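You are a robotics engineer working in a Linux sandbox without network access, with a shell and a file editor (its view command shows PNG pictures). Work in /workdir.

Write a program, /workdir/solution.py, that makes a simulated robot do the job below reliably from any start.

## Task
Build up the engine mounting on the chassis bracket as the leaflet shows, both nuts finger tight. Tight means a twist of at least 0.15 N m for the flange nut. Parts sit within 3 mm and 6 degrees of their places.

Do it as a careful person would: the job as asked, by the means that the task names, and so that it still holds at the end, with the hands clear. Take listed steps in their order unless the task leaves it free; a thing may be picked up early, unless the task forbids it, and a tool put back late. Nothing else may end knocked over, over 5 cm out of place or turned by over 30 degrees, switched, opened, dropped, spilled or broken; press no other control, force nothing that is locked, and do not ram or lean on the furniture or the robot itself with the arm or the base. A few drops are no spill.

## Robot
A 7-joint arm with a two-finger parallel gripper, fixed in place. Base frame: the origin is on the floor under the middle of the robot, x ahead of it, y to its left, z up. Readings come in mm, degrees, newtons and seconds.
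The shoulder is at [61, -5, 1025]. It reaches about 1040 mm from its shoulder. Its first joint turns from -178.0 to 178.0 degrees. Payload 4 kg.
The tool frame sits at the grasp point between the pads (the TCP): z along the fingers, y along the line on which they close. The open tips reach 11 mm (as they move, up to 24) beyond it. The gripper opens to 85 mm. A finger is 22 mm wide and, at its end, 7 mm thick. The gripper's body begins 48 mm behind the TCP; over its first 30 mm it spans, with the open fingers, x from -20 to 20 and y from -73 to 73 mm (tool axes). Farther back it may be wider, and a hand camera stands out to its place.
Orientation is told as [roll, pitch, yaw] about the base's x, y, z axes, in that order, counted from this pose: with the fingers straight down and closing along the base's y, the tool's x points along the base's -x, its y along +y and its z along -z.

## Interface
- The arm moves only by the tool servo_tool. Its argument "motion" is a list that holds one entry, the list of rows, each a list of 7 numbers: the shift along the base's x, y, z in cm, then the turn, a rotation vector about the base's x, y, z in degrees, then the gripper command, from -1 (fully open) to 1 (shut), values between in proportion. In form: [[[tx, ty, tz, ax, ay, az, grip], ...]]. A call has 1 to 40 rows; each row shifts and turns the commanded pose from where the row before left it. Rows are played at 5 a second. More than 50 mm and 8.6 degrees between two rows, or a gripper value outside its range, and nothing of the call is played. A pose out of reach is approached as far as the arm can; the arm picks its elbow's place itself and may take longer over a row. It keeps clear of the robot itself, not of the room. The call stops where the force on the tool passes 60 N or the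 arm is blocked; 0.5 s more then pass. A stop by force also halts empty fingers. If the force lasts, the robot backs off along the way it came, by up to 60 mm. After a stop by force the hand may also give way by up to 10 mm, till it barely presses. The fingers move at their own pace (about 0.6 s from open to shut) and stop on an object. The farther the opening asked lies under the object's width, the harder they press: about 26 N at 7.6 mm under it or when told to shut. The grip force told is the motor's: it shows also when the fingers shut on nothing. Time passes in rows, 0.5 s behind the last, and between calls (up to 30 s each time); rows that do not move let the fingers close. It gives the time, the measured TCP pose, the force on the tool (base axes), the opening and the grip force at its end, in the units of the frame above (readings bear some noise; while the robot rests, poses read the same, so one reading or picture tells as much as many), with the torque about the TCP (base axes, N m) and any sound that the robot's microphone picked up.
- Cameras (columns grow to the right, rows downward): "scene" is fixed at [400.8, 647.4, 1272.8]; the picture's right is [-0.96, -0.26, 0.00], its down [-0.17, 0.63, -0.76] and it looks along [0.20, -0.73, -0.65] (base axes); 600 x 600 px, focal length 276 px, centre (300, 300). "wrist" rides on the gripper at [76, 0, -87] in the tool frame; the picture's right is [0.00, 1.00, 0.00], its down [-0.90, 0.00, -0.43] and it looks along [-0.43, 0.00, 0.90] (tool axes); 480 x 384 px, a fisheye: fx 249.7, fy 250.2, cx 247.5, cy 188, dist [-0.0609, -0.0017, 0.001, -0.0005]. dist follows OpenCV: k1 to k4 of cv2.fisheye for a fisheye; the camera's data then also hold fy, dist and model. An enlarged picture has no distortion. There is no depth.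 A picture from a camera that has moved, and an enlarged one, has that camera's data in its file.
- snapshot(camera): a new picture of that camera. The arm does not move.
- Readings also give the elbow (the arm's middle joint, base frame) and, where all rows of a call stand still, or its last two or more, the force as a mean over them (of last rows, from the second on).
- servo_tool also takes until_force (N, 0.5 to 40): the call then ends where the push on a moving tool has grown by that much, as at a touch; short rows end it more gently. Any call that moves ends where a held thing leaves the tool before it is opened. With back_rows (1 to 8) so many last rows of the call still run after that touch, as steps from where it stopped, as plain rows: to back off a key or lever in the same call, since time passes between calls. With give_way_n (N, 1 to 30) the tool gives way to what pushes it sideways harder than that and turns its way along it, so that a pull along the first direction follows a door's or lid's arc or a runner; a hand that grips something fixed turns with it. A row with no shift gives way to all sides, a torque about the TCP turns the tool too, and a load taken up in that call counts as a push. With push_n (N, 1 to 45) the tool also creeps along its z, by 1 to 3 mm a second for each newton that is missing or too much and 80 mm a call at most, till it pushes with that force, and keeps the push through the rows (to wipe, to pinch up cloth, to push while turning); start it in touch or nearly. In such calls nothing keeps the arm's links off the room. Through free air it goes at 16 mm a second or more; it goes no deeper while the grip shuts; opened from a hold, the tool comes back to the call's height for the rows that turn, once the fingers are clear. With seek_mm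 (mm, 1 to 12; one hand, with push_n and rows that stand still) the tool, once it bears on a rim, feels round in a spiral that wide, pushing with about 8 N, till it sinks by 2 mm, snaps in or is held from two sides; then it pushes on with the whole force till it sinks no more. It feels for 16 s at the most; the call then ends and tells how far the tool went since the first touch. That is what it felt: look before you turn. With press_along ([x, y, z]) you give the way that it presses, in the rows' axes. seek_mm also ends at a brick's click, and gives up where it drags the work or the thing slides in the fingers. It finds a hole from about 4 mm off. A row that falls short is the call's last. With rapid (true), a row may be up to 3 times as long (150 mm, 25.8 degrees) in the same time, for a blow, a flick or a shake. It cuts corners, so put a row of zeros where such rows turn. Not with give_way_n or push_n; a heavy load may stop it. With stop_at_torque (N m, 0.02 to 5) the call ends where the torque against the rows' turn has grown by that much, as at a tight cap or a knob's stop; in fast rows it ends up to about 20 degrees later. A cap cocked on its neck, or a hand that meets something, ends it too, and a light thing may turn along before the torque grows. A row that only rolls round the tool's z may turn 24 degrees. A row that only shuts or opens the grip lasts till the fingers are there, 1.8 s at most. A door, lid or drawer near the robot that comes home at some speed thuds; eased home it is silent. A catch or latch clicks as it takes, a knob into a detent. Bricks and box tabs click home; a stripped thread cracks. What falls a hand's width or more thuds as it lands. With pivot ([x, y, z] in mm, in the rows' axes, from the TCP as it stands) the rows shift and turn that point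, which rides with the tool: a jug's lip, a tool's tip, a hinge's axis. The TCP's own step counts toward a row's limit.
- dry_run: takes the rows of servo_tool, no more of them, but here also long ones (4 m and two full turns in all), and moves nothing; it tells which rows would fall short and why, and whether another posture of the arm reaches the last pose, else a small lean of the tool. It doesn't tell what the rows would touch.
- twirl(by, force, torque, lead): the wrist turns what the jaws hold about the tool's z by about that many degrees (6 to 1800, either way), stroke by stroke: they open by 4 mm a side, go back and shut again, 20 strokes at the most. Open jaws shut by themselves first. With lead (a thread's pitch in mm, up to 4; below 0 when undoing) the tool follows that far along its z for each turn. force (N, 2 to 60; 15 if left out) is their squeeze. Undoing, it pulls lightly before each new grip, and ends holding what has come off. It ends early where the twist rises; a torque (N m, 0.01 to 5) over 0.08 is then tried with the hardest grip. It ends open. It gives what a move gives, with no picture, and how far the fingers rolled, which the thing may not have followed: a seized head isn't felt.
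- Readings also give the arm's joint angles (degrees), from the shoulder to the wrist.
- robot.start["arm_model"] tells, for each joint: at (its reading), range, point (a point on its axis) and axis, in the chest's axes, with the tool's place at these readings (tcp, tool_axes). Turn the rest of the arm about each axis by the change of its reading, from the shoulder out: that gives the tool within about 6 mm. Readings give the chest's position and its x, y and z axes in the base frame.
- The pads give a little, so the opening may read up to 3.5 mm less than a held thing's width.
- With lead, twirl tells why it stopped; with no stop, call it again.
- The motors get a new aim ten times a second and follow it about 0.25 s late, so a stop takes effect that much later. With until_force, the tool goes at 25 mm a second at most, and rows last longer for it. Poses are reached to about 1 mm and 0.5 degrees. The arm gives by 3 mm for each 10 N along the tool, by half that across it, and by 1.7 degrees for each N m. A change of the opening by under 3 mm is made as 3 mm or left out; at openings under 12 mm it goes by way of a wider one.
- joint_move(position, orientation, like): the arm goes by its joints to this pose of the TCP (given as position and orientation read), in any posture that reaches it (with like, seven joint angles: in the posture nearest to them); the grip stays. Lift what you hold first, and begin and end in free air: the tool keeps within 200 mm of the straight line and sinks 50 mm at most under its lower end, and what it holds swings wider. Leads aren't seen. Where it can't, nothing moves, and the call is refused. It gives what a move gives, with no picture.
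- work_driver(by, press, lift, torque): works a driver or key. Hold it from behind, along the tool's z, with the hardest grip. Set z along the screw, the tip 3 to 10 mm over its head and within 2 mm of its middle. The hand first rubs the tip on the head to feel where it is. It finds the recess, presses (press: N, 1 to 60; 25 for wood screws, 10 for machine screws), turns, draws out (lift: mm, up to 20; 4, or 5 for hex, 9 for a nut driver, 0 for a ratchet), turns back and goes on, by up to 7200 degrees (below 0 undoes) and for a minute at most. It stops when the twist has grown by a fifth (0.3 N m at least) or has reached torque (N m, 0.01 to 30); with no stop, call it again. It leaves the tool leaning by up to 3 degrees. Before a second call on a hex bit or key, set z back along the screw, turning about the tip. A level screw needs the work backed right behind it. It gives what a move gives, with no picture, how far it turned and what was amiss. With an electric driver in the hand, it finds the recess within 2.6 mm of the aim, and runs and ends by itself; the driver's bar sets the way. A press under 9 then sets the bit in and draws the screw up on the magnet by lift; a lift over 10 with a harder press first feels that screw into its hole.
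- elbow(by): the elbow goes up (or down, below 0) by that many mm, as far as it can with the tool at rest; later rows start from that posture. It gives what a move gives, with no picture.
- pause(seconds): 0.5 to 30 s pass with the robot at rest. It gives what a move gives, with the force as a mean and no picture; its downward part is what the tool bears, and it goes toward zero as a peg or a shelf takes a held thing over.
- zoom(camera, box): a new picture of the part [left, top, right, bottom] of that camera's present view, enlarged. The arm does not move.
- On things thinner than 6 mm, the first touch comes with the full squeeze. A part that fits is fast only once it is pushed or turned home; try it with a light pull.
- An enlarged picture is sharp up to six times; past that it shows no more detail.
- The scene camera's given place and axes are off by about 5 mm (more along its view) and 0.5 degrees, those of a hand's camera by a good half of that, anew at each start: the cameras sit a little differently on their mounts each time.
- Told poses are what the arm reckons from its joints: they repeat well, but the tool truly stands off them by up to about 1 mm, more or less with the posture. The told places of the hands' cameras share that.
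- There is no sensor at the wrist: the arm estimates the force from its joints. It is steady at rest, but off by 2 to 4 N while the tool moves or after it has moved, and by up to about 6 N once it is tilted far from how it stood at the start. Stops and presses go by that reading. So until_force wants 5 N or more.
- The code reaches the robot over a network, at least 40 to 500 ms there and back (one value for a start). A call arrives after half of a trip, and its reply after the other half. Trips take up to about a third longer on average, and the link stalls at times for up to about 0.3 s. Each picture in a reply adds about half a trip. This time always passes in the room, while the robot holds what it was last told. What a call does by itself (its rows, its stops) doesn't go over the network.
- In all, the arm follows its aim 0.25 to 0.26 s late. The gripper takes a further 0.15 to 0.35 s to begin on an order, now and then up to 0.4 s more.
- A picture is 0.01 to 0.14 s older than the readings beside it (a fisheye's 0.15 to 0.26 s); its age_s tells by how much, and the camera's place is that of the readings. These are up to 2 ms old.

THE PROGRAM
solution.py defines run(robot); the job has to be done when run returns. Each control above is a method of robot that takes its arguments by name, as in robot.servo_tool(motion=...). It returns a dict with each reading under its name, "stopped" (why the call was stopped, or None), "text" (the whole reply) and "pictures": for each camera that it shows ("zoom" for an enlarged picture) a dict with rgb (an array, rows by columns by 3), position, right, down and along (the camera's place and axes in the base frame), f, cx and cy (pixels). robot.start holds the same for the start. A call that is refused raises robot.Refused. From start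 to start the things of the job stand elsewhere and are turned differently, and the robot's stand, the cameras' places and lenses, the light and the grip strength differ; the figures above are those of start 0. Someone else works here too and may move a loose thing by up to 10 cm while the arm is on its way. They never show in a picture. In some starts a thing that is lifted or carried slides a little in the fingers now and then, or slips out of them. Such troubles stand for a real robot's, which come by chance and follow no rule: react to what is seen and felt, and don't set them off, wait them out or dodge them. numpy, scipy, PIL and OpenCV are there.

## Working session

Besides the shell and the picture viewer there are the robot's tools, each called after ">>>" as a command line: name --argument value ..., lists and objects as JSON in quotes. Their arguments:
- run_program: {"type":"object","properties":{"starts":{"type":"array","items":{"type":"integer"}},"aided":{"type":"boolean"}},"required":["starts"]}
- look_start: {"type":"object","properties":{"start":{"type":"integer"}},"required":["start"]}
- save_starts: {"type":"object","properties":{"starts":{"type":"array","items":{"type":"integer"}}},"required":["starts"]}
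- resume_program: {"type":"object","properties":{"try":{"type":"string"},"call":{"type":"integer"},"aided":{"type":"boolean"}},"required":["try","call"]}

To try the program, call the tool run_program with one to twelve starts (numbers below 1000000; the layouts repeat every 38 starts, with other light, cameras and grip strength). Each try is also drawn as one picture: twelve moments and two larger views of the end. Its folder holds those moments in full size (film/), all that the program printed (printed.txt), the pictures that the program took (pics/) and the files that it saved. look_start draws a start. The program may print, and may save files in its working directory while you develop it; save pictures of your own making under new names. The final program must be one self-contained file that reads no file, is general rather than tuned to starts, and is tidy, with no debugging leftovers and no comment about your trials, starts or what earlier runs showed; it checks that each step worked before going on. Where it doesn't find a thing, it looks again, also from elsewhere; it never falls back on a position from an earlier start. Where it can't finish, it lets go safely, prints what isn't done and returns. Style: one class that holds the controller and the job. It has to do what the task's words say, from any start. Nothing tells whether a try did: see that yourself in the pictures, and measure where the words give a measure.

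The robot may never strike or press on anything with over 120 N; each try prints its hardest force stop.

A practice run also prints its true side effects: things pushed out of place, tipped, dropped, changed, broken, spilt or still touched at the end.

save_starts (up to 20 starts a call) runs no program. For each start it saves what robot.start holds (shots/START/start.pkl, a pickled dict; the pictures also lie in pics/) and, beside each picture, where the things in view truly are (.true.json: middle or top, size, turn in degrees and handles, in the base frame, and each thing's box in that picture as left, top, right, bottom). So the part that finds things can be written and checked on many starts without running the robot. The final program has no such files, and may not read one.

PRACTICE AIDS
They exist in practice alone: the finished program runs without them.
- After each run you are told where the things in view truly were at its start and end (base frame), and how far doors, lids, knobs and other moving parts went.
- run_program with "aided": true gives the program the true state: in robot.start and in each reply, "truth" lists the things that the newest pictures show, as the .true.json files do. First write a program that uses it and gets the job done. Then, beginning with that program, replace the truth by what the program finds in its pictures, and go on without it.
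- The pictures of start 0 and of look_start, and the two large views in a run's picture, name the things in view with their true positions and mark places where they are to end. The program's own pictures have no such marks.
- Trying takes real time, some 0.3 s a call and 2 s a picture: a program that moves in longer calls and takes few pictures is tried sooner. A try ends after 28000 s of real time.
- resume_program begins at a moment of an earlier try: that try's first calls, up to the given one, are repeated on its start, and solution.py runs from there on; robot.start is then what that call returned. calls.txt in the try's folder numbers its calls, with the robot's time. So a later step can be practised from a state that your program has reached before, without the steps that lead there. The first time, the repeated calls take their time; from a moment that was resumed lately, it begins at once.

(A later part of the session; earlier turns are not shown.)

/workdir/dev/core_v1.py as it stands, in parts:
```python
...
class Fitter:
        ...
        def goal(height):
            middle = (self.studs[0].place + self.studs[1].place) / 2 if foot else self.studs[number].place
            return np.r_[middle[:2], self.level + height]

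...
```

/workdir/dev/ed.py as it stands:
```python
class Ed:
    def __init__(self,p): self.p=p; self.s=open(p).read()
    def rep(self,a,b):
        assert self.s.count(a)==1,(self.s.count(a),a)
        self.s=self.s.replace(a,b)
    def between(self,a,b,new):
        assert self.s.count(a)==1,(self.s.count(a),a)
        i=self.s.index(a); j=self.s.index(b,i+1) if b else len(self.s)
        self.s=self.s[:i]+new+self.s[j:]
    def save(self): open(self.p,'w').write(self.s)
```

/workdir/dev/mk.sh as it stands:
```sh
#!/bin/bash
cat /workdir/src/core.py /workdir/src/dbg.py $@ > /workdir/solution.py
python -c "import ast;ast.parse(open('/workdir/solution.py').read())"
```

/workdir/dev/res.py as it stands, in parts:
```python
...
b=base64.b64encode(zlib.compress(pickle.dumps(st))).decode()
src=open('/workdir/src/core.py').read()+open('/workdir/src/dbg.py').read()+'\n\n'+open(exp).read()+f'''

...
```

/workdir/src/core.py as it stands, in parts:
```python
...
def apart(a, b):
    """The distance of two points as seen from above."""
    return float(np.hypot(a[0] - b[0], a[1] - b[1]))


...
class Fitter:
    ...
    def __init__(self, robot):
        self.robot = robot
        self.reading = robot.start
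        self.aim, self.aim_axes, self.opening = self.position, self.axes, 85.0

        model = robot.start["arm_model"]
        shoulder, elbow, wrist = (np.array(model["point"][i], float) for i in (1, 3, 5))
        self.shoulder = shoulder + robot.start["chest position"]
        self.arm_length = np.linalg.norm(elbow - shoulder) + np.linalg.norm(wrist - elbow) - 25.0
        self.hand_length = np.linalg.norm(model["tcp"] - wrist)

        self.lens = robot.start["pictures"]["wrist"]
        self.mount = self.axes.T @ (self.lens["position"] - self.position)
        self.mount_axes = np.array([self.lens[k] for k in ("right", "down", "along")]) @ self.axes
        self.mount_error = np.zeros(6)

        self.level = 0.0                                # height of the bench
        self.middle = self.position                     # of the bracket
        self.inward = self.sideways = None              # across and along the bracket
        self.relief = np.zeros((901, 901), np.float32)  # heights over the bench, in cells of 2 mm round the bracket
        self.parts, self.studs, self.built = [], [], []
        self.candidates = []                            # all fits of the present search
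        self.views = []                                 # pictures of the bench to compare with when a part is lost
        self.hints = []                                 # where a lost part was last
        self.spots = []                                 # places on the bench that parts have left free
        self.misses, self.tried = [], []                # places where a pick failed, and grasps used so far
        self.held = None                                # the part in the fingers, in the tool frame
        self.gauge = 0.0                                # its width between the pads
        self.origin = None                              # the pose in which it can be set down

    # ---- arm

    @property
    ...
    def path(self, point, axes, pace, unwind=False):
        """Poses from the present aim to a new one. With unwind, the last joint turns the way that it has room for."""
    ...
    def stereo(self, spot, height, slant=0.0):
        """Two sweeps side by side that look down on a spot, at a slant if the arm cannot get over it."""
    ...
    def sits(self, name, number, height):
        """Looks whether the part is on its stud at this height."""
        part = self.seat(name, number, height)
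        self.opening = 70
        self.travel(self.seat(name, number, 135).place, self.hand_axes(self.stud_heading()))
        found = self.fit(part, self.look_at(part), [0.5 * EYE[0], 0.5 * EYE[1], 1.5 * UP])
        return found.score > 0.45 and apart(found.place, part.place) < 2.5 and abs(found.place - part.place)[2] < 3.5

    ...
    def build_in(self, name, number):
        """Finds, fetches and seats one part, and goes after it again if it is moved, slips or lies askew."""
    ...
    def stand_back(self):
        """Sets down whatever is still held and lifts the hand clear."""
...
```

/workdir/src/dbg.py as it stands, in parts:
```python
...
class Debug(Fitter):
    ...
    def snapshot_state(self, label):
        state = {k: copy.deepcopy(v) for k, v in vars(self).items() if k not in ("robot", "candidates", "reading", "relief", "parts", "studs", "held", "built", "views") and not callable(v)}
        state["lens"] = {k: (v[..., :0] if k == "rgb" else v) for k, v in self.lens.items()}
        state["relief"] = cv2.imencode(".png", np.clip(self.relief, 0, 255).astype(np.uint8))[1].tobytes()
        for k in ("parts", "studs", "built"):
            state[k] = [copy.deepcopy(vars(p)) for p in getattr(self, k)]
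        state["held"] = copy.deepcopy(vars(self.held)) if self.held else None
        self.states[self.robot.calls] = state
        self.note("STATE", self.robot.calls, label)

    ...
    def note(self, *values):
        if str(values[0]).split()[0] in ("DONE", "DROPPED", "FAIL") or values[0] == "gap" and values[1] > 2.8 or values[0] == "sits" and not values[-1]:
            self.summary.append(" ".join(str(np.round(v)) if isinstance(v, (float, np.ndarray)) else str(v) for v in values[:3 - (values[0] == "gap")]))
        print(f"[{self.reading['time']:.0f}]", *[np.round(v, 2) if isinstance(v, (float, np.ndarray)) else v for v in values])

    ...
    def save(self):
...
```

```bash
pgrep -af cmpexams; cat /tmp/a.txt /tmp/b.txt | sort | awk '{print}' | cut -c1-130
```

```text
021_start10:0 sleeve       old 0.22 t  87 new 0.20 t  85 moved  27.2 off    7 z   -3 IMPL 29s
021_start10:1 sleeve       old 0.18 t  83 new 0.17 t  88 moved   3.0 off   35 z   -4 IMPL 29s
021_start10:2 sleeve       old 0.27 t  90 new 0.12 t  77 moved  61.5 off    7 z   38 ok 30s
021_start10:3 sleeve       old 0.21 t  85 new 0.48 t  59 moved  40.2 off   69 z    2 IMPL 29s
021_start10:4 cup up       old 0.91 t   0 new 0.92 t   0 moved   0.0 off   19 z   32 ok 23s
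022_start10:0 sleeve       old 0.71 t  89 new 0.71 t  89 moved   0.0 off    4 z    8 ok 15s
022_start10:1 sleeve       old 0.83 t   0 new 0.84 t   0 moved   0.0 off    2 z   22 ok 16s
022_start10:2 nut          old 0.66 t 104 new 0.65 t 104 moved   0.1 off   13 z   11 ok 39s
022_start10:3 nut          old 0.77 t   1 new 0.79 t   1 moved   0.1 off    1 z    7 ok 18s
022_start10:4 rubber up    old 0.81 t 171 new 0.83 t 171 moved   0.0 off    0 z   12 ok 25s
022_start10:5 rubber up    old 0.85 t 180 new 0.88 t 180 moved   0.0 off    6 z   11 ok 26s
022_start10:6 rubber up    old 0.73 t  90 new 0.73 t  90 moved   0.0 off    3 z   23 ok 25s
022_start10:8 cup up       old 0.90 t  10 new 0.91 t  10 moved   0.0 off    3 z    9 ok 22s
023_start2:0 sleeve       old 0.83 t   0 new 0.83 t   0 moved   0.1 off    1 z   28 ok 14s
023_start2:1 cup down     old 0.91 t  40 new 0.92 t  40 moved   0.0 off    3 z   21 ok 22s
023_start2:10 sleeve       old 0.88 t   0 new 0.88 t   0 moved   0.0 off    4 z   50 ok 14s
023_start2:2 nut          old 0.64 t 102 new 0.65 t 102 moved   0.1 off    1 z   17 ok 36s
023_start2:9 foot         old 0.89 t  14 new 0.90 t  14 moved   0.0 off   29 z   44 ok 26s
025_start10:0 rubber down  old 0.90 t 180 new 0.91 t 180 moved   0.0 off    1 z   11 ok 24s
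025_start10:1 rubber down  old 0.71 t  90 new 0.75 t  90 moved   0.0 off    6 z   23 ok 27s
025_start10:3 rubber down  old 0.93 t 180 new 0.94 t 180 moved   0.0 off    2 z   11 ok 25s
025_start10:4 rubber down  old 0.71 t  90 new 0.71 t  90 moved   0.0 off    5 z   23 ok 26s
025_start10:5 rubber down  old 0.86 t   0 new 0.89 t   0 moved   0.0 off    6 z   11 ok 23s
025_start10:6 cup down     old 0.95 t   1 new 0.95 t   1 moved   0.0 off    3 z    4 ok 24s
025_start10:7 cup down     old 0.91 t  39 new 0.92 t  39 moved   0.0 off    7 z   20 ok 21s
025_start10:8 nut          old 0.68 t  33 new 0.69 t  33 moved   0.1 off    1 z   91 ok 35s
025_start10:9 nut          old 0.74 t   0 new 0.77 t   0 moved   0.0 off    2 z   64 ok 17s
027_start10:0 nut          old 0.79 t   1 new 0.81 t   0 moved   0.0 off    0 z   64 ok 21s
029_start0:0 sleeve       old 0.83 t   0 new 0.84 t   0 moved   0.0 off    5 z   22 ok 12s
029_start0:1 sleeve       old 0.22 t  73 new 0.13 t  52 moved  55.2 off   39 z   47 ok 29s
029_start0:2 sleeve       old 0.82 t   0 new 0.83 t   0 moved   0.0 off    8 z   22 ok 13s
029_start0:3 cup down     old 0.94 t   0 new 0.95 t   0 moved   0.0 off    0 z    4 ok 23s
029_start14:0 nut          old 0.63 t  94 new 0.64 t  93 moved   0.1 off   10 z   11 ok 32s
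029_start14:1 nut          old 0.56 t 104 new 0.58 t 104 moved   0.1 off    3 z    9 ok 35s
029_start14:2 nut          old 0.73 t   1 new 0.74 t   0 moved   0.0 off   18 z    7 ok 16s
029_start9:0 rubber up    old 0.82 t   0 new 0.85 t   0 moved   0.1 off    7 z   11 ok 31s
030_start46:0 rubber up    old 0.88 t   0 new 0.89 t   0 moved   0.0 off    5 z   11 ok 25s
030_start46:1 cup down     old 0.93 t   0 new 0.93 t   0 moved   0.0 off    2 z    4 ok 22s
032_start38:0 rubber down  old 0.63 t   1 new 0.73 t   1 moved   0.1 off    6 z   12 ok 23s
032_start47:0 cup up       old 0.90 t   0 new 0.91 t   0 moved   0.0 off    7 z    4 ok 27s
032_start47:1 cup up       old 0.92 t   0 new 0.92 t   0 moved   0.0 off    8 z    4 ok 24s
032_start54:0 rubber down  old 0.84 t   0 new 0.88 t   0 moved   0.1 off    6 z   11 ok 27s
032_start54:1 cup down     old 0.95 t   0 new 0.95 t   0 moved   0.0 off    2 z    5 ok 21s
032_start55:0 sleeve       old 0.70 t  90 new 0.71 t  90 moved   0.0 off   40 z    8 ok 35s
032_start55:1 sleeve       old 0.64 t  90 new 0.64 t  90 moved   0.0 off   13 z    9 ok 27s
032_start55:2 sleeve       old 0.74 t  89 new 0.75 t  88 moved   0.7 off    3 z   10 ok 7s
032_start55:4 rubber up    old 0.84 t   0 new 0.86 t   0 moved   0.0 off    8 z   11 ok 29s
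032_start55:5 cup down     old 0.89 t   1 new 0.90 t   1 moved   0.0 off    3 z    4 ok 26s
032_start88:0 rubber down  old 0.45 t  62 new 0.45 t 119 moved  16.9 off   23 z   -4 IMPL 22s
032_start88:1 rubber down  old 0.76 t  48 new 0.44 t  95 moved  24.0 off   23 z   48 ok 43s
032_start88:10 rubber down  old 0.62 t 115 new 0.33 t  93 moved  43.3 off   22 z   81 ok 49s
032_start88:11 rubber down  old 0.58 t  87 new 0.61 t 112 moved  11.4 off    6 z   41 IMPL 33s
032_start88:12 rubber down  old 0.81 t  45 new 0.21 t  74 moved  79.0 off   33 z  108 ok 31s
032_start88:2 rubber down  old 0.49 t  82 new 0.27 t 104 moved  93.5 off   41 z  125 ok 25s
032_start88:4 rubber down  old 0.51 t  82 new 0.81 t 115 moved  23.9 off    2 z   37 IMPL 33s
032_start88:7 rubber down  old 0.52 t  81 new 0.30 t 114 moved  96.9 off   43 z  126 ok 24s
036_start76:0 rubber up    old 0.89 t  17 new 0.89 t  17 moved   0.0 off    2 z   80 ok 27s
036_start84:0 rubber down  old 0.88 t   0 new 0.88 t   0 moved   0.0 off    9 z   11 ok 29s
042_start194:0 foot         old 0.61 t  20 new 0.86 t 113 moved 170.1 off   42 z   16 ok 31s
042_start194:1 foot         old 0.26 t   6 new 0.84 t 113 moved  17.8 off   33 z   16 ok 33s
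042_start194:2 foot         old 0.54 t  58 new 0.86 t 113 moved  40.7 off   58 z   15 ok 34s
042_start194:3 foot         old 0.18 t  19 new 0.15 t  25 moved 155.7 off   49 z   72 ok 65s
042_start194:4 foot         old 0.23 t  26 new 0.37 t   9 moved  23.6 off   56 z   48 ok 60s
042_start194:5 foot         old 0.22 t  15 new 0.22 t   5 moved  27.5 off   49 z   59 ok 61s
042_start194:6 foot         old 0.52 t  57 new 0.85 t 113 moved  40.4 off   42 z   16 ok 32s
042_start194:7 foot         old 0.21 t   7 new 0.16 t  35 moved  95.1 off   72 z   69 ok 60s
042_start194:8 foot         old 0.17 t  18 new 0.14 t 132 moved  60.0 off   38 z   21 ok 66s
042_start86:0 rubber down  old 0.87 t   0 new 0.87 t   0 moved   0.0 off   11 z   12 ok 24s
042_start86:1 rubber down  old 0.84 t   1 new 0.84 t   1 moved   0.0 off    2 z   11 ok 25s
042_start90:0 rubber up    old 0.91 t   0 new 0.91 t   0 moved   0.1 off    1 z   11 ok 27s
042_start90:2 rubber up    old 0.91 t   0 new 0.91 t   0 moved   0.0 off    9 z   11 ok 27s
042_start90:3 cup down     old 0.95 t   0 new 0.95 t   0 moved   0.1 off    3 z    3 ok 10s
042_start91:0 cup up       old 0.91 t   0 new 0.91 t   0 moved   0.0 off    7 z    4 ok 23s
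042_start91:1 rubber up    old 0.78 t   0 new 0.78 t   0 moved   0.0 off   27 z   11 ok 26s
042_start91:2 rubber up    old 0.69 t   0 new 0.69 t   0 moved   0.1 off    0 z   11 ok 55s
042_start91:7 rubber down  old 0.84 t   0 new 0.83 t   0 moved   0.0 off   29 z   11 ok 26s
043_start194:0 foot         old 0.86 t 113 new 0.86 t 113 moved   0.0 off   41 z   15 ok 32s
043_start194:1 foot         old 0.88 t   0 new 0.88 t   0 moved   0.0 off   31 z   26 ok 32s
046_start116:0 sleeve       old 0.85 t   0 new 0.85 t   0 moved   0.0 off    2 z   22 ok 14s
046_start116:1 sleeve       old 0.76 t  90 new 0.76 t  89 moved   0.5 off    5 z    8 ok 15s
046_start116:2 sleeve       old 0.67 t  90 new 0.67 t  90 moved   0.0 off   12 z    9 ok 31s
046_start116:4 nut          old 0.74 t   0 new 0.75 t   1 moved   0.0 off    5 z    7 ok 18s
046_start120:0 cup down     old 0.51 t 144 new 0.81 t  98 moved  33.3 off    5 z   54 ok 22s
046_start120:2 cup down     old 0.95 t   0 new 0.95 t   0 moved   0.0 off    4 z    4 ok 21s
```

```bash
kill -- -$(cat /tmp/bash_jobs.1000/62cdd1046036/pid); pkill -f cmpexams; cd /workdir; cat /tmp/a.txt /tmp/b.txt | sort | grep 046_ | cut -c1-130; grep -n STATE runs/046_start120/printed.txt | sed -n '19,24p'; ls exp; cat > exp/rim.py <<'E'
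def experiment(f):
    stands = [(f.middle + a * f.sideways + b * f.inward, 370, slant) for a, b, slant in ((-20, -50, 0), (-190, -50, 0))]
    f.views = [(s, f.stereo(*s)) for s in stands]
    find, first = f.find, [1]

    def hinted(name, lost):
        if first:
            first.pop()
            f.hints = [np.array([516.5, 209.1, 795.4])]
            lost = f.hints[0]
        return find(name, lost)
    f.find = hinted
    try:
        f.build_in("cup down", 1)
        f.summary.append("ok")
    except Stuck as e:
        f.note("FAIL", str(e))
    del f.find
    f.stand_back()
    print(" " * 2500)
    print(f.summary)
E
```

```text
046_start116:0 sleeve       old 0.85 t   0 new 0.85 t   0 moved   0.0 off    2 z   22 ok 14s
046_start116:1 sleeve       old 0.76 t  90 new 0.76 t  89 moved   0.5 off    5 z    8 ok 15s
046_start116:2 sleeve       old 0.67 t  90 new 0.67 t  90 moved   0.0 off   12 z    9 ok 31s
046_start116:3 sleeve       old 0.85 t   0 new 0.85 t   0 moved   0.0 off    1 z   22 ok 14s
046_start116:4 nut          old 0.74 t   0 new 0.75 t   1 moved   0.0 off    5 z    7 ok 18s
046_start120:0 cup down     old 0.51 t 144 new 0.81 t  98 moved  33.3 off    5 z   54 ok 22s
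046_start120:2 cup down     old 0.95 t   0 new 0.95 t   0 moved   0.0 off    4 z    4 ok 21s
046_start120:4 cup down     old 0.48 t  91 new 0.43 t  89 moved  21.2 off   35 z   54 ok 40s
159:[638] STATE 491 look_for cup down
165:[656] STATE 504 look_for cup down
172:[683] STATE 523 before put_on cup down
188:[794] STATE 587 before put_on cup down
199:[836] STATE 621 look_for cup down
231:[1023] STATE 766 look_for cup down
b1.py
b2.py
bear.py
build_lib.py
drop1.py
drop_lib.py
dropfoot.py
flip.py
flip2.py
mast.py
nut1.py
nut2.py
rest.py
rest2.py
tmp.py
topple.py
```

```bash
cd /workdir; python - <<'E'
import sys; sys.path.insert(0,'dev')
from ed import Ed
e=Ed('src/dbg.py')
e.rep('if k not in ("robot", "candidates", "reading", "relief", "parts", "studs", "held", "built", "views") and not callable(v)}','if k not in ("robot", "candidates", "reading", "relief", "parts", "studs", "held", "built", "views", "built_before") and not callable(v)}')
e.save()
E
python dev/res.py 046_start120 621 exp/rim.py
```

```text
(no output)
```

>>> resume_program --try "046_start120" --call 621

```text
start 120: the program ran to its end; ended at 1022 s after 112 calls; force stops 0; side effects: none; picture: runs/047_start120/film.png
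truly, at the start (base frame, mm): 
truly, at the end (base frame, mm): cup washer middle [628.0, 129.0, 752.0], turned -150.0 degrees; rubber cushion middle [546.0, 211.0, 762.0], turned -89.0 degrees; cup washer middle [546.0, 211.0, 794.0], turned 42.0 degrees; cup washer middle [546.0, 211.0, 752.0], turned 16.0 degrees; cup washer middle [629.0, 129.0, 794.0], turned 148.0 degrees; engine arm middle [588.0, 170.0, 795.0], turned -45.0 degrees; flange nut middle [515.0, 443.0, 727.0], turned 31.0 degrees; flange nut middle [668.0, 55.0, 727.0], turned 123.0 degrees; chassis bracket middle [587.0, 170.0, 764.0], turned -45.0 degrees; tile chip middle [507.0, 299.0, 724.0], turned -3.0 degrees; pebble middle [505.0, 348.0, 724.0], turned -58.0 degrees; rusty mount middle [772.0, -136.0, 789.0], turned 45.0 degrees; grease nipple middle [282.0, 374.0, 753.0], turned -135.0 degrees; dust cap middle [227.0, 319.0, 742.0], turned -135.0 degrees
                                                                                                                                                                                                                                                                                                                                                                                                                                                                                                                                                                                                                                                                                                                                                                                                                                                                                                                                                                                                                                                                                                                                                                                                                                                                                                                                                                                                                                                                                                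                                                                                                                                                                                                                                                                                                                                                                                                                                                                                                                                                                                                                                                                                                                                                                                                                                                                                                                                                                                                                                                                                 
['ok', 'FAIL 11']
```

```bash
cd /workdir; python - <<'E'
import sys; sys.path.insert(0,'dev')
from ed import Ed
e=Ed('src/core.py')
e.rep('''                self.held = None
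                self.views[5:] = self.views[:1]
            lost = self.position
            if apart(lost, goal.place) < 60 and self.sits(name, number, height):
                break
''','''                self.held = None
            lost = self.position
            if apart(lost, goal.place) < 60 and self.sits(name, number, height):
                break
            self.views[5:] = self.views[:1]  # kept in case this part is only found after its twin is built in
''')
e.save()
E
awk 'length>120' src/core.py; python -m pyflakes src/core.py 2>&1 | head; dev/mk.sh; cp src/core.py dev/core_048.py; df -h /workdir | tail -1; du -sh runs
```

```text
python3.13: No module named pyflakes
/dev/vda        252G   27G   55G  33% /
25G	runs
```

>>> run_program --starts '[20,21,22,23,24,25,26,27,28,29]'

```text
start 20: the program ran to its end; ended at 1404 s after 762 calls; force stops 0; side effects: none; picture: runs/048_start20/film.png
truly, at the start (base frame, mm): 
truly, at the end (base frame, mm): cup washer middle [509.0, 317.0, 752.0], turned -178.0 degrees; rubber cushion middle [511.0, 316.0, 762.0], turned 102.0 degrees; rubber cushion middle [511.0, 316.0, 784.0], turned 180.0 degrees; cup washer middle [592.0, 234.0, 794.0], turned -150.0 degrees; cup washer middle [510.0, 317.0, 794.0], turned -93.0 degrees; engine arm middle [552.0, 276.0, 795.0], turned -45.0 degrees; flange nut middle [592.0, 235.0, 805.0], turned 141.0 degrees; flange nut middle [510.0, 317.0, 805.0], turned 142.0 degrees; chassis bracket middle [551.0, 276.0, 764.0], turned -45.0 degrees; tile chip middle [471.0, 405.0, 724.0], turned -3.0 degrees; rusty mount middle [737.0, -30.0, 789.0], turned 45.0 degrees; pebble middle [470.0, 454.0, 724.0], turned -58.0 degrees
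                                                                                                                                                                                                                                                                                                                                                                                                                                                                                                                                                                                                                                                                                                                                                                                                                                                                                                                                                                                                                                                                                                                                                                                                                                                                                                                                                                                                                                                                                                                                                                                                                                                                                                                                                                                                                                                                                                                                                                                                                                                                                                                                                                                                                                                                                                                                                                                                                                                                                                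                                                                
['gap 20.0', 'DONE 13'] ['307204']

start 21: the program ran to its end; ended at 1453 s after 790 calls; force stops 0; side effects: none; picture: runs/048_start21/film.png
truly, at the start (base frame, mm): 
truly, at the end (base frame, mm): cup washer middle [485.0, -88.0, 752.0], turned -56.0 degrees; rubber cushion middle [486.0, -88.0, 762.0], turned -53.0 degrees; cup washer middle [485.0, -87.0, 794.0], turned 164.0 degrees; cup washer middle [484.0, -204.0, 752.0], turned 75.0 degrees; rubber cushion middle [486.0, -88.0, 784.0], turned 145.0 degrees; cup washer middle [485.0, -203.0, 794.0], turned 75.0 degrees; engine arm middle [485.0, -146.0, 795.0], turned -91.0 degrees; flange nut middle [485.0, -203.0, 805.0], turned 125.0 degrees; flange nut middle [485.0, -87.0, 805.0], turned 99.0 degrees; chassis bracket middle [485.0, -145.0, 764.0], turned -90.0 degrees; tile chip middle [520.0, 3.0, 724.0], turned -48.0 degrees; rusty mount middle [400.0, -492.0, 789.0], turned 0.0 degrees; pebble middle [553.0, 39.0, 724.0], turned -103.0 degrees; grease nipple middle [414.0, 215.0, 753.0], turned 180.0 degrees; leaflet middle [780.0, -230.0, 853.0], turned -90.0 degrees; dust cap middle [336.0, 215.0, 742.0], turned 180.0 degrees
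                                                                                                                                                                                                                                                                                                                                                                                                                                                                                                                                                                                                                                                                                                                                                                                                                                                                                                                                                                                                                                                                                                                                                                                                                                                                                                                                                                                                                                                                                                                                                                                                                                                                                                                                                                                                                                                                                                                                                                                                                                                                                                                                                                                                                                                                                                                                                                                                                                                                                                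                                         
['DROPPED sleeve [158.  -7.  83.]', 'DONE 13'] ['313368']

start 22: the program ran to its end; ended at 1643 s after 765 calls; force stops 0; side effects: none; picture: runs/048_start22/film.png
truly, at the start (base frame, mm): 
truly, at the end (base frame, mm): cup washer middle [485.0, -203.0, 752.0], turned 178.0 degrees; rubber cushion middle [484.0, -89.0, 762.0], turned -122.0 degrees; rubber cushion middle [485.0, -203.0, 784.0], turned 102.0 degrees; cup washer middle [485.0, -88.0, 794.0], turned -174.0 degrees; cup washer middle [485.0, -87.0, 752.0], turned 136.0 degrees; rubber cushion middle [484.0, -203.0, 762.0], turned -67.0 degrees; rubber cushion middle [485.0, -87.0, 784.0], turned -34.0 degrees; cup washer middle [485.0, -203.0, 794.0], turned 126.0 degrees; engine arm middle [485.0, -146.0, 795.0], turned -90.0 degrees; flange nut middle [485.0, -203.0, 805.0], turned -145.0 degrees; flange nut middle [485.0, -87.0, 805.0], turned 79.0 degrees; chassis bracket middle [485.0, -145.0, 764.0], turned -90.0 degrees; tile chip middle [520.0, 3.0, 724.0], turned -48.0 degrees; rusty mount middle [400.0, -492.0, 789.0], turned 0.0 degrees; pebble middle [553.0, 39.0, 724.0], turned -103.0 degrees; grease nipple middle [414.0, 215.0, 753.0], turned 180.0 degrees
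                                                                                                                                                                                                                                                                                                                                                                                                                                                                                                                                                                                                                                                                                                                                                                                                                                                                                                                                                                                                                                                                                                                                                                                                                                                                                                                                                                                                                                                                                                                                                                                                                                                                                                                                                                                                                                                                                                                                                                                                                                                                                                                                                                                                                                                                                                                                                                                                                                                                                                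                                                                            
['DONE 13'] ['312904']

start 23: the program ran to its end; ended at 1604 s after 823 calls; force stops 0; side effects: none; picture: runs/048_start23/film.png
truly, at the start (base frame, mm): 
truly, at the end (base frame, mm): cup washer middle [510.0, 246.0, 752.0], turned 119.0 degrees; rubber cushion middle [510.0, 246.0, 784.0], turned -65.0 degrees; cup washer middle [592.0, 164.0, 794.0], turned -134.0 degrees; cup washer middle [592.0, 164.0, 752.0], turned 85.0 degrees; rubber cushion middle [511.0, 247.0, 762.0], turned 141.0 degrees; cup washer middle [510.0, 247.0, 794.0], turned 143.0 degrees; engine arm middle [552.0, 205.0, 795.0], turned -45.0 degrees; flange nut middle [510.0, 246.0, 805.0], turned 67.0 degrees; flange nut middle [592.0, 164.0, 805.0], turned -95.0 degrees; chassis bracket middle [551.0, 205.0, 764.0], turned -45.0 degrees; tile chip middle [471.0, 334.0, 724.0], turned -3.0 degrees; rusty mount middle [737.0, -100.0, 789.0], turned 45.0 degrees; pebble middle [470.0, 383.0, 724.0], turned -58.0 degrees; grease nipple middle [247.0, 409.0, 753.0], turned -135.0 degrees
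                                                                                                                                                                                                                                                                                                                                                                                                                                                                                                                                                                                                                                                                                                                                                                                                                                                                                                                                                                                                                                                                                                                                                                                                                                                                                                                                                                                                                                                                                                                                                                                                                                                                                                                                                                                                                                                                                                                                                                                                                                                                                                                                                                                                                                                                                                                                                                                                                                                                                            
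['DROPPED cup down [-101.   79.  108.]', 'DROPPED cup down [  79. -201.   52.]', 'DONE 13'] ['312036']

start 24: the program ran to its end; ended at 1914 s after 859 calls; force stops 0; side effects: none; picture: runs/048_start24/film.png
truly, at the start (base frame, mm): 
truly, at the end (base frame, mm): cup washer middle [593.0, 165.0, 752.0], turned -24.0 degrees; rubber cushion middle [511.0, 245.0, 762.0], turned 103.0 degrees; cup washer middle [593.0, 165.0, 794.0], turned -59.0 degrees; cup washer middle [510.0, 246.0, 752.0], turned -148.0 degrees; cup washer middle [510.0, 246.0, 794.0], turned -37.0 degrees; engine arm middle [552.0, 205.0, 795.0], turned -44.0 degrees; flange nut middle [510.0, 246.0, 805.0], turned 21.0 degrees; flange nut middle [593.0, 164.0, 805.0], turned 140.0 degrees; chassis bracket middle [551.0, 205.0, 764.0], turned -45.0 degrees; tile chip middle [471.0, 334.0, 724.0], turned -3.0 degrees; rusty mount middle [737.0, -100.0, 789.0], turned 45.0 degrees; pebble middle [470.0, 383.0, 724.0], turned -58.0 degrees; grease nipple middle [247.0, 409.0, 753.0], turned -135.0 degrees
                                                                                                                                                                                                                                                                                                                                                                                                                                                                                                                                                                                                                                                                                                                                                                                                                                                                                                                                                                                                                                                                                                                                                                                                                                                                                                      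                                                                                                                                                                                                                                                                                                                                                                                                                                                                                                                                                                                                                                                                                                                                                                                                                                                                                                                                                                                                                                                                                                                                          
['DROPPED cup up [ 102. -152.   71.]', 'gap 19.0', 'DROPPED cup down [211. -93.  48.]', 'DROPPED cup down [204. -57.  49.]', 'DONE 13'] ['313436']

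start 25: the program ran to its end; ended at 1605 s after 733 calls; force stops 0; side effects: none; picture: runs/048_start25/film.png
truly, at the start (base frame, mm): 
truly, at the end (base frame, mm): cup washer middle [592.0, 235.0, 752.0], turned -152.0 degrees; rubber cushion middle [510.0, 316.0, 762.0], turned -61.0 degrees; cup washer middle [593.0, 235.0, 794.0], turned -117.0 degrees; cup washer middle [510.0, 317.0, 752.0], turned 94.0 degrees; cup washer middle [511.0, 317.0, 794.0], turned -113.0 degrees; engine arm middle [552.0, 276.0, 795.0], turned -45.0 degrees; flange nut middle [593.0, 235.0, 805.0], turned -160.0 degrees; flange nut middle [511.0, 317.0, 805.0], turned 6.0 degrees; chassis bracket middle [552.0, 276.0, 764.0], turned -45.0 degrees; tile chip middle [471.0, 405.0, 724.0], turned -3.0 degrees; rusty mount middle [737.0, -30.0, 789.0], turned 45.0 degrees; pebble middle [470.0, 454.0, 724.0], turned -58.0 degrees; leaflet middle [820.0, 424.0, 853.0], turned -45.0 degrees
                                                                                                                                                                                                                                                                                                                                                                                                                                                                                                                                                                                                                                                                                                                                                                                                                                                                                                                                                                                                                                                                                                                                                                                                                                                                                                                                                                                                                     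                                                                                                                                                                                                                                                                                                                                                                                                                                                                                                                                                                                                                                                                                                                                                                                                                                                                                                                                                                                                                                                                                                                                           
['gap 19.0', 'DONE 13'] ['308136']

start 26: the program ran to its end; ended at 1596 s after 819 calls; force stops 0; side effects: none; picture: runs/048_start26/film.png
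truly, at the start (base frame, mm): 
truly, at the end (base frame, mm): cup washer middle [440.0, 318.0, 752.0], turned -52.0 degrees; rubber cushion middle [440.0, 316.0, 762.0], turned 131.0 degrees; rubber cushion middle [523.0, 235.0, 784.0], turned -112.0 degrees; cup washer middle [441.0, 317.0, 794.0], turned 180.0 degrees; cup washer middle [523.0, 235.0, 752.0], turned 171.0 degrees; rubber cushion middle [441.0, 316.0, 784.0], turned 160.0 degrees; cup washer middle [522.0, 235.0, 794.0], turned 171.0 degrees; engine arm middle [481.0, 276.0, 795.0], turned -45.0 degrees; flange nut middle [522.0, 235.0, 805.0], turned -96.0 degrees; flange nut middle [440.0, 317.0, 805.0], turned -60.0 degrees; chassis bracket middle [481.0, 276.0, 764.0], turned -45.0 degrees; tile chip middle [401.0, 405.0, 724.0], turned -3.0 degrees; rusty mount middle [666.0, -30.0, 789.0], turned 45.0 degrees; pebble middle [399.0, 454.0, 724.0], turned -58.0 degrees
                                                                                                                                                                                                                                                                                                                                                                                                                                                                                                                                                                                                                                                                                                                                                                                                                                                                                                                                                                                                                                                                                                                                                                                                                                                                                                                                                                                                                                                                                        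                                                                                                                                                                                                                                                                                                                                                                                                                                                                                                                                                                                                                                                                                                                                                                                                                                                                                                                                                                                                           
['DROPPED cup up [ 95. -76.  98.]', 'DROPPED cup up [-125.   78.   63.]', 'DONE 13'] ['309232']

start 27: the program ran to its end; ended at 1784 s after 806 calls; force stops 0; side effects: none; picture: runs/048_start27/film.png
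truly, at the start (base frame, mm): 
truly, at the end (base frame, mm): cup washer middle [510.0, 317.0, 752.0], turned 90.0 degrees; cup washer middle [592.0, 234.0, 794.0], turned 160.0 degrees; cup washer middle [593.0, 234.0, 752.0], turned 71.0 degrees; rubber cushion middle [511.0, 316.0, 762.0], turned 41.0 degrees; rubber cushion middle [511.0, 316.0, 784.0], turned 130.0 degrees; cup washer middle [511.0, 317.0, 794.0], turned 149.0 degrees; engine arm middle [552.0, 276.0, 795.0], turned -45.0 degrees; flange nut middle [593.0, 234.0, 805.0], turned 139.0 degrees; flange nut middle [511.0, 316.0, 805.0], turned 81.0 degrees; chassis bracket middle [552.0, 275.0, 764.0], turned -45.0 degrees; tile chip middle [471.0, 405.0, 724.0], turned -3.0 degrees; rusty mount middle [737.0, -30.0, 789.0], turned 45.0 degrees; pebble middle [470.0, 454.0, 724.0], turned -58.0 degrees
                                                                                                                                                                                                                                                                                                                                                                                                                                                                                                                                                                                                                                                                                                                                                                                                                                                                                                                                                                                                                                                                                                                                                                                                                                                                                                                                                                                                                                                                                                                                                                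                                                                                                                                                                                                                                                                                                                                                                                                                                                                                                                                                                                                                                                                                                                                                                                                                                                                                                                                                               
['gap 42.0', 'DROPPED foot [-52. -43. 120.]', 'DONE 13'] ['314256']

start 28: the program ran to its end; ended at 1430 s after 720 calls; force stops 0; side effects: none; picture: runs/048_start28/film.png
truly, at the start (base frame, mm): 
truly, at the end (base frame, mm): cup washer middle [237.0, 484.0, 752.0], turned 149.0 degrees; cup washer middle [353.0, 485.0, 794.0], turned -45.0 degrees; cup washer middle [353.0, 485.0, 752.0], turned 86.0 degrees; cup washer middle [237.0, 485.0, 794.0], turned -83.0 degrees; engine arm middle [296.0, 485.0, 795.0], turned -180.0 degrees; flange nut middle [353.0, 485.0, 805.0], turned -172.0 degrees; flange nut middle [237.0, 485.0, 805.0], turned 127.0 degrees; chassis bracket middle [295.0, 485.0, 764.0], turned 0.0 degrees; tile chip middle [147.0, 520.0, 724.0], turned 42.0 degrees; pebble middle [111.0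, 553.0, 724.0], turned -13.0 degrees; rusty mount middle [642.0, 400.0, 789.0], turned 90.0 degrees; grease nipple middle [-65.0, 414.0, 753.0], turned -90.0 degrees; dust cap middle [-65.0, 336.0, 742.0], turned -90.0 degrees
                                                                                                                                                                                                                                                                                                                                                                                                                                                                                                                                                                                                                                                                                                                                                                                                                                                                                                                                                                                                                                                                                                                                                                                                                                                                                                                                                                                                                                                                                                                                                                                                                                                                                                                                                                                                                                                                                                                                                                                                                                                                                                                                                                                                                                                            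                                                                                                                                                                                                                                                                                                                
['DONE 13'] ['319784']

start 29: the program ran to its end; ended at 2121 s after 1062 calls; force stops 0; side effects: none; picture: runs/048_start29/film.png
truly, at the start (base frame, mm): 
truly, at the end (base frame, mm): cup washer middle [510.0, 316.0, 752.0], turned -157.0 degrees; rubber cushion middle [511.0, 316.0, 762.0], turned -52.0 degrees; rubber cushion middle [511.0, 316.0, 784.0], turned -102.0 degrees; cup washer middle [593.0, 235.0, 794.0], turned -116.0 degrees; cup washer middle [592.0, 235.0, 752.0], turned 166.0 degrees; rubber cushion middle [593.0, 234.0, 784.0], turned 159.0 degrees; cup washer middle [510.0, 316.0, 794.0], turned -97.0 degrees; engine arm middle [551.0, 276.0, 795.0], turned -45.0 degrees; flange nut middle [592.0, 235.0, 805.0], turned -179.0 degrees; flange nut middle [510.0, 317.0, 805.0], turned 141.0 degrees; chassis bracket middle [551.0, 276.0, 764.0], turned -45.0 degrees; tile chip middle [471.0, 405.0, 724.0], turned -3.0 degrees; rusty mount middle [737.0, -30.0, 789.0], turned 45.0 degrees; pebble middle [470.0, 454.0, 724.0], turned -58.0 degrees
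                                                                                                                                                                                                                                                                                                                                                                                                                                                                                                                                                                                                                                                                                                                                                                                                                                                                                                                                                                                                                                                                                                                                                                                                                                                                                                                                                                                                                                                                                                                                                                                                                                                                                                                                                                                                                                                                                                                                                                                                                                                                                                                                                                                                                                                                                                                                                                                                                              
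['FAIL doubts 21 ([284.0, 359.0], 0.94)', 'DROPPED cup down [170. -46.  49.]', 'DROPPED nut [-26. 285.  59.]', 'DROPPED nut [123. -89.  64.]', 'DONE 13'] ['305032']
```

```bash
cd /workdir; grep -n "FAIL doubts" -B12 -A16 runs/048_start29/printed.txt | cut -c1-230 | head -40; grep -h "twirl" runs/048_start2[0-3]/printed.txt | cut -c1-120 | head -40
```

```text
137-[654]   fit53 rubber down 0.83 shift [ 0.38 -0.32  0.28] turn [0. 0. 0.] w 69.9
138-[654] sits rubber down 0 53 True
139-[654]   fit54 stud 0.71 shift [ 0.01 -0.34  0.  ] turn [0. 0. 0.] w 69.9
140-[662] STATE 437 look_for rubber down
141-[670] detect cup_down(248,-46)0.98 sleeve(357,-67)0.53 sleeve(249,-125)0.51
142-[683] detect cup_down(248,-46)0.96 nut(-149,17)0.76
143-[694] detect cup_down(-236,59)0.98 nut(-148,17)0.76
144-[705] detect cup_down(-236,59)0.94
145-[715] detect 
146-[726] detect cup_down(-236,59)0.96 nut(-149,17)0.63
147-[739] detect nut(-149,17)0.77 nut(218,192)0.73
148-[752] detect cup_down(248,-46)0.97 sleeve(357,-64)0.62
149:[752] FAIL doubts 21 ([284.0, 359.0], 0.94) ([245.0, 484.0], 0.36) ([335.0, 411.0], 0.41) ([128.0, 602.0], 0.34) ([285.0, 359.0], 0.88) ([514.0, 330.0], 0.48) ([610.0, 234.0], 0.34) ([344.0, 407.0], 0.41) ([755.0, 150.0], 0.39
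150-[774]   fit55 cup up 0.29 shift [-2.58 -0.21  0.01] turn [0. 0. 0.] w 84.8
151-[774]   fit56 sleeve 0.13 shift [ 0.21 -0.4   0.  ] turn [0. 0. 0.] w 84.8
152-[774]   fit57 rubber up 0.47 shift [ 0.05 -0.17  0.  ] turn [0. 0. 0.] w 84.8
153-[774]   fit58 foot 0.1 shift [-2.9  -2.64  0.01] turn [-0.   -0.   -0.22] w 84.8
154-[774]   fit59 rubber down 0.84 shift [ 0.05 -0.18  0.  ] turn [0. 0. 0.] w 84.8
155-[774]   fit60 cup down 0.28 shift [-1.66  0.33  0.  ] turn [0. 0. 0.] w 84.8
156-[774]   fit61 nut 0.2 shift [ 1.93 -0.19 -0.  ] turn [0. 0. 0.] w 84.8
157-[783] detect cup_down(248,-46)0.98 rubber_down(249,-125)0.94 sleeve(357,-67)0.54
158-[783] plan rubber down [284.34 359.03 720.1 ] tilt 0.0 reach 429 twist -58 (0, 48, 16)
159-[796]   fit62 rubber down 0.85 shift [ 0.27 -0.3   0.  ] turn [0. 0. 0.] w 64.0
160-[796]   fit63 rubber down 0.43 shift [ 0.22 -0.27  0.  ] turn [0. 0. 0.] w 64.0
161-[808]   jaws 43 45.5 8.5 [1.2, -0.3, 2.4]
162-[808]   fit64 rubber down 0.73 shift [-0.15  0.18 -0.  ] turn [ 0.  0. -0.] w 45.5
163-[810] STATE 536 before put_on rubber down
164-[810] placing 0.0 lean 0.28
165-[810]   route 18 bow -0.0 top 140.3
--
329-[1894] gap 0.45 [-0.5, 1.0, 3.6] stopped in row 6: the force on the tool changed by as much as was asked; the commanded pose now lies on the row's line, as far along as the tool got
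330-[1896]   jaws 31.7 32.0 0.2 [-0.5, 0.9, 3.2]
331-[1900]   fit125 nut 0.72 shift [ 0.29  0.19 -0.06] turn [0. 0. 0.] w 69.9
332-[1900] sits nut 1 86.8 True
333-[1968] twirl 2.9 None 720.0 29.1
334-[2033] twirl 3.6 None 720.0 29.1
335-[2081] twirl 0.5 torque for 380.0 29.1
336-[2086]   fit126 nut 0.72 shift [ 0.04  0.07 -0.11] turn [0. 0. 0.] w 70.5
337-[2086] sits nut 1 78 True
338-[2110] twirl -0.2 torque for 21.0 32.0
[978] twirl 2.31 None 720.0 29.2
[1045] twirl 2.41 None 720.0 29.2
[1096] twirl 1.31 torque for 364.0 29.2
[1123] twirl -0.29 torque for 22.0 33.1
[1247] twirl 2.81 None 720.0 29.2
[1316] twirl 1.81 None 720.0 29.2
[1366] twirl 0.21 torque for 355.0 29.2
[1394] twirl -0.49 torque for 21.0 33.1
[1052] twirl 2.57 None 720.0 33.6
[1119] twirl 2.47 None 720.0 33.6
[1171] twirl 0.67 torque for 410.0 33.2
[1191] twirl -0.83 torque for 1.0 30.0
[1304] twirl 2.97 None 720.0 29.3
[1367] twirl 2.87 None 720.0 29.3
[1417] twirl -0.03 torque for 359.0 29.3
[1444] twirl -0.33 torque for 21.0 33.2
[1179] twirl 2.5 None 720.0 29.2
[1251] twirl 3.0 None 720.0 29.2
[1303] twirl 0.9 torque for 359.0 29.2
[1335] twirl -0.3 torque for 21.0 33.2
[1493] twirl 2.9 None 720.0 32.1
[1558] twirl 3.1 None 720.0 29.2
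[1606] twirl 2.6 torque for 384.0 29.2
[1631] twirl -0.3 torque for 0.0 32.4
[1179] twirl 4.27 None 720.0 29.3
[1243] twirl 3.97 None 720.0 29.3
[1290] twirl 1.47 torque for 375.0 29.7
[1319] twirl 0.77 torque for 21.0 33.2
[1445] twirl 3.47 None 720.0 32.3
[1515] twirl 3.27 None 720.0 29.3
[1566] twirl 0.87 torque for 375.0 29.7
[1593] twirl -0.73 torque for 60.0 33.2
```

View /workdir/runs/048_start29/film.png

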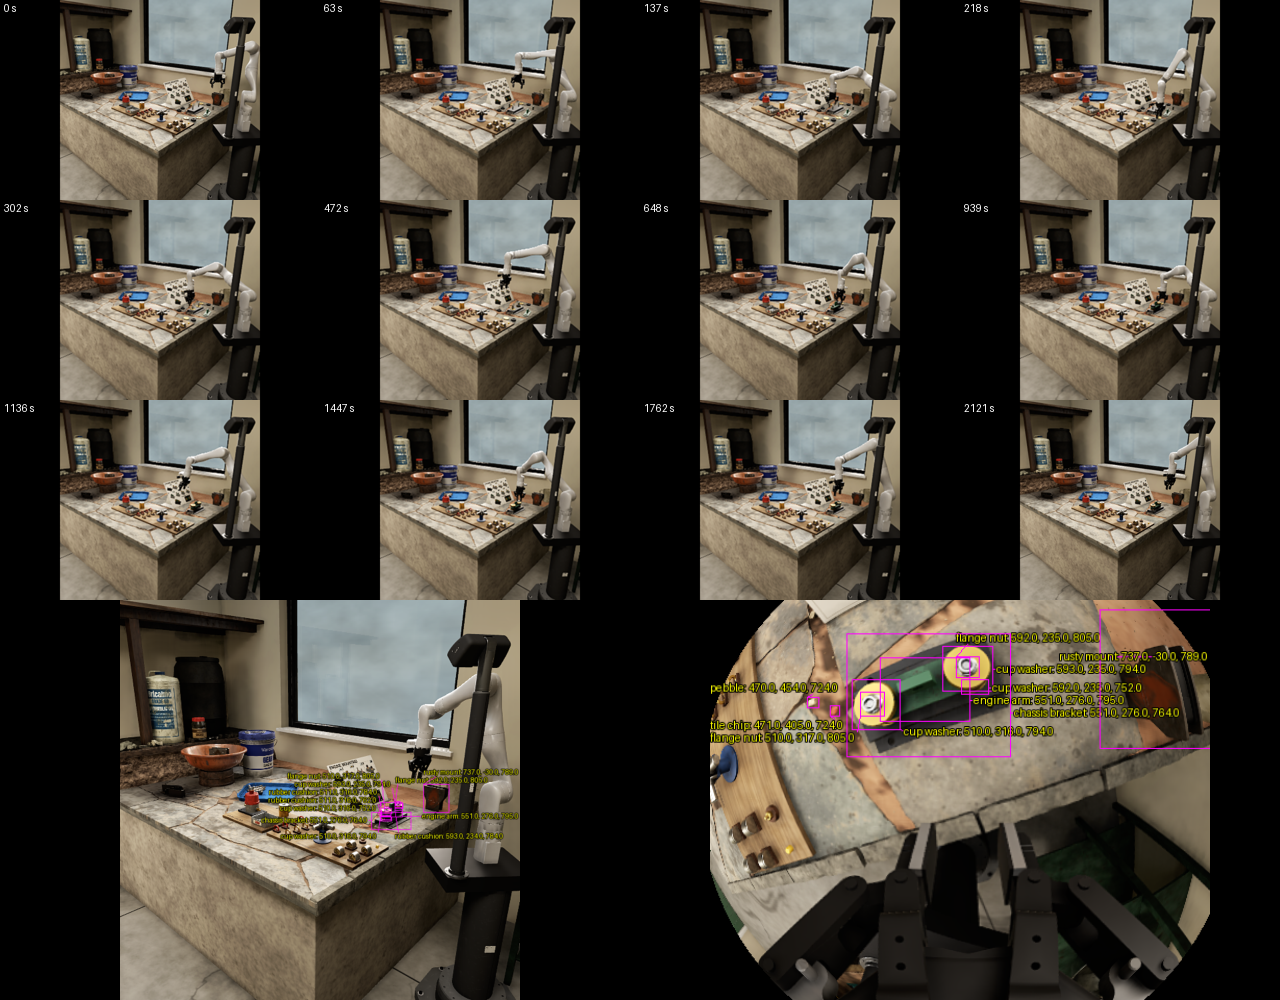

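```bash
cd /workdir; python - <<'E'
import ast,re
s=open('src/core.py').read(); t=ast.parse(s)
names=[n.name for n in ast.walk(t) if isinstance(n,(ast.FunctionDef,ast.ClassDef))]+[x.id for n in t.body if isinstance(n,ast.Assign) for tg in n.targets for x in ast.walk(tg) if isinstance(x,ast.Name)]+[a.name for n in t.body if isinstance(n,(ast.Import,ast.ImportFrom)) for a in n.names]
print('unused',[n for n in names if len(re.findall(r'\b'+n+r'\b',s))<2])
for f in ast.walk(t):
    if isinstance(f,ast.FunctionDef):
        st={n.id for n in ast.walk(f) if isinstance(n,ast.Name) and isinstance(n.ctx,ast.Store)}|{a.arg for a in f.args.args}
        ld={n.id for n in ast.walk(f) if isinstance(n,ast.Name) and isinstance(n.ctx,ast.Load)}
        if st-ld-{'_','self'}: print(f.name,st-ld)
print([a for a in set(re.findall(r'self\.(\w+)',s)) if len(re.findall(r'self\.'+a+r'\b',s))<2 and 'def '+a not in s])
E
grep -n "print\|open(\|#" src/core.py | cut -c1-150; sed -n '/def plausible/,/def changes/p;/def slide/,/# ---- picking/p' src/core.py
```

```text
unused ['__init__', 'numpy']
[]
19:# Three windows (left, right, top, bottom, as tangents) that cover the wrist camera's view above the fingers.
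22:# Half sections (radius, height) of the round parts. "Up" and "down" tell where a cup's rim or a rubber's collar points.
37:# The engine arm's foot: radii of its holes and ends, thickness of its plate, and a top corner of its lug.
40:# How it may come to lie (pitch, roll, heights of its base): upright, toppled, leaning on something or hung on a stud.
43:# The studs' spacing and thread, and heights over the bench. A loose nut rests on a stud at STUD_END.
53:    width: float         # between the pads
54:    tips: float          # height of the fingertips over the part's base
55:    seat: float          # height of its base over the bench when built in
56:    rings: tuple         # circles (radius, height) that show from above
57:    least: float         # least rank of a fit that counts as a sure find
58:    favour: float = 1.0  # factor on the score that sets it ahead of kinds that look like it
61:# In the leaflet's order.
157:        self.level = 0.0                                # height of the bench
158:        self.middle = self.position                     # of the bracket
159:        self.inward = self.sideways = None              # across and along the bracket
160:        self.relief = np.zeros((901, 901), np.float32)  # heights over the bench, in cells of 2 mm round the bracket
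162:        self.candidates = []                            # all fits of the present search
163:        self.views = []                                 # pictures of the bench to compare with when a part is lost
164:        self.hints = []                                 # where a lost part was last
165:        self.spots = []                                 # places on the bench that parts have left free
166:        self.misses, self.tried = [], []                # places where a pick failed, and grasps used so far
167:        self.held = None                                # the part in the fingers, in the tool frame
168:        self.gauge = 0.0                                # its width between the pads
169:        self.origin = None                              # the pose in which it can be set down
171:    # ---- arm
324:    # ---- camera
378:    # ---- edges
467:    # ---- calibration
517:    # ---- models
650:    # ---- obstacles
755:    # ---- finding things
1027:    # ---- picking
1213:    # ---- placing
1315:    # ---- the job
1340:            self.views[5:] = self.views[:1]  # kept in case this part is only found after its twin is built in
1375:            print(f"Stopped: {reason}. Not done:", ", ".join(f"{name} {number + 1}" for name, number in steps))
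    def plausible(self, part):
        """Whether the part lies neither inside the bench or the bracket nor inside what is built in."""
        bracket = self.seat("foot", 0, 0)
        x, y, z = ((self.outline(part) - bracket.place) @ bracket.axes).T
        lattice = np.mgrid[-84:84:2.0, -28:28:2.0, 0.5:52:2.0].reshape(3, -1).T
        bulk = part.place + lattice[self.solid(part.kind, lattice)] @ part.axes.T
        overlap = sum(self.solid(other.kind, (bulk - other.place) @ other.axes).mean() for other in self.built)
        return (z > DECK * ((abs(x) < 95) & (abs(y) < 35)) - 8).all() and overlap < 0.15

    def changes(self, before, after, reach):
    def slide(self, name, spot, axes, heights, picture, field):
        """The part in this attitude, at the place near the spot and the height that match the picture's edges best."""
        rises = (self.level + np.array(heights) - spot[2]) / (picture["eye"] - spot)[2]
        middles = spot + rises[:, None] * (picture["eye"] - spot)
        points, normals = (entries[::2] for entries in self.visible_creases(name, middles.mean(0), axes, picture))
        if len(points) < 10:
            return Part(name, spot, axes)
        places = (middles[:, None] + np.mgrid[-45:46:2.5, -45:46:2.5, :1].reshape(3, -1).T).reshape(-1, 3)
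        pixels = self.project(picture, places[:, None] + points @ axes.T).astype(np.float32)
        scores = (cv2.remap(field, pixels, None, cv2.INTER_LINEAR) * normals).sum((1, 2)) / max(len(points), 40)
        return Part(name, places[np.argmax(scores)], axes, scores.max())

    def rough_poses(self, name, spot, pictures, shifts):
        """Fits that start from all the ways in which the part may lie near the spot."""
        if name == "foot":
            field = self.picture_edges(pictures[0], spot, 1.3)
            return [self.slide(name, spot, spin(UP, heading) @ spin(EYE[1], pitch) @ spin(EYE[0], roll), heights,
                               pictures[0], field)
                    for pitch, roll, heights in FOOT_LIES for heading in range(0, 360 if pitch or roll else 180, 4)]
        attitudes = [spin(UP, heading) @ spin(EYE[1], tilt) for tilt in range(0, 91 if name == "sleeve" else 181, 30)
                     for heading in np.linspace(0, 360, int(1 + 13 * np.sin(np.radians(tilt))), endpoint=False)]
        return [self.fit(Part(name, spot - KINDS[name].height / 2 * axes[:, 2], axes), pictures, shifts, 8 * axes.T[:2])
                for axes in attitudes]

    def find_pose(self, name, spot, pictures):
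        """The best fit of a part, whichever way up it lies: right at the spot, or else farther off."""
        def merit(part):
            return part.score + self.plausible(part)

        ray, fits = (pictures[0]["eye"] - spot) / np.linalg.norm(pictures[0]["eye"] - spot), []
        for reach, views in ((3, pictures[:2]), (10, pictures[:2][::-1])):
            found = self.rough_poses(name, spot, views, [*reach * EYE[:2], 12 * ray])
            found.sort(key=lambda part: -part.score)
            for keep, doubt in ((10, 1.0), (3, 0.4)):
                found = [self.fit(part, pictures, doubt * np.array([EYE[0], EYE[1], 7 * ray]),
                                  8 * doubt * part.axes.T[:3 if name == "foot" else 2]) for part in found[:keep]]
                found.sort(key=merit, reverse=True)
            fits.append(found[0])
            if merit(found[0]) > 1.7:
                break
        best = max(fits, key=merit)
        return best.upended() if name == "sleeve" and best.tilt > 90 else best

    def suspects(self, name, near):
        """Spots where a lost part may lie, the likeliest first."""
        yield from [spot for spot in self.hints if apart(spot, near) < 20]
        order = sorted(self.views[1:], key=lambda view: apart(view[0][0], near))
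        for stand, before in self.views[:1] + order:
            spots = self.changes(before, self.scan(stand)[1], 41 if name == "foot" else 13)
            yield from sorted(spots, key=lambda spot: apart(spot, near))
            yield from self.hints

    def find_fallen(self, name, near):
        """Searches for a part that has fallen. After three failed picks of one, it looks once for a better find."""
        tried, found = [], None
        for spot in self.suspects(name, near):
            if all(np.linalg.norm(spot - other) > 12 for other in tried):
                tried.append(spot)
                pictures = self.views_of(name, spot)
                part = self.find_pose(name, spot, pictures) if pictures else None
                if part and part.score > 0.55 and self.plausible(part):
                    found = part
                    if self.misses_of(part) != 3:
                        break
        if found:
            self.scan((np.r_[found.centre[:2], self.level], 330, 0))
        return found

    def misses_of(self, part):
        return sum(apart(part.place, spot) < 10 for spot in self.misses)

    def find(self, name, lost):
        if lost is None:
            part = self.look_for(name) or self.find_fallen(name, self.middle)
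        else:
            part = self.find_fallen(name, lost) or self.look_for(name)
        if not part:
            raise Stuck(f"no {name} was found")
        return part

    # ---- picking
```

```bash
cd /workdir; cp src/core.py solution.py; python -c "import ast;ast.parse(open('solution.py').read())"; wc -l solution.py; ls runs | grep -E "start(134|135|3[0-7])$"
```

```text
1381 solution.py
```

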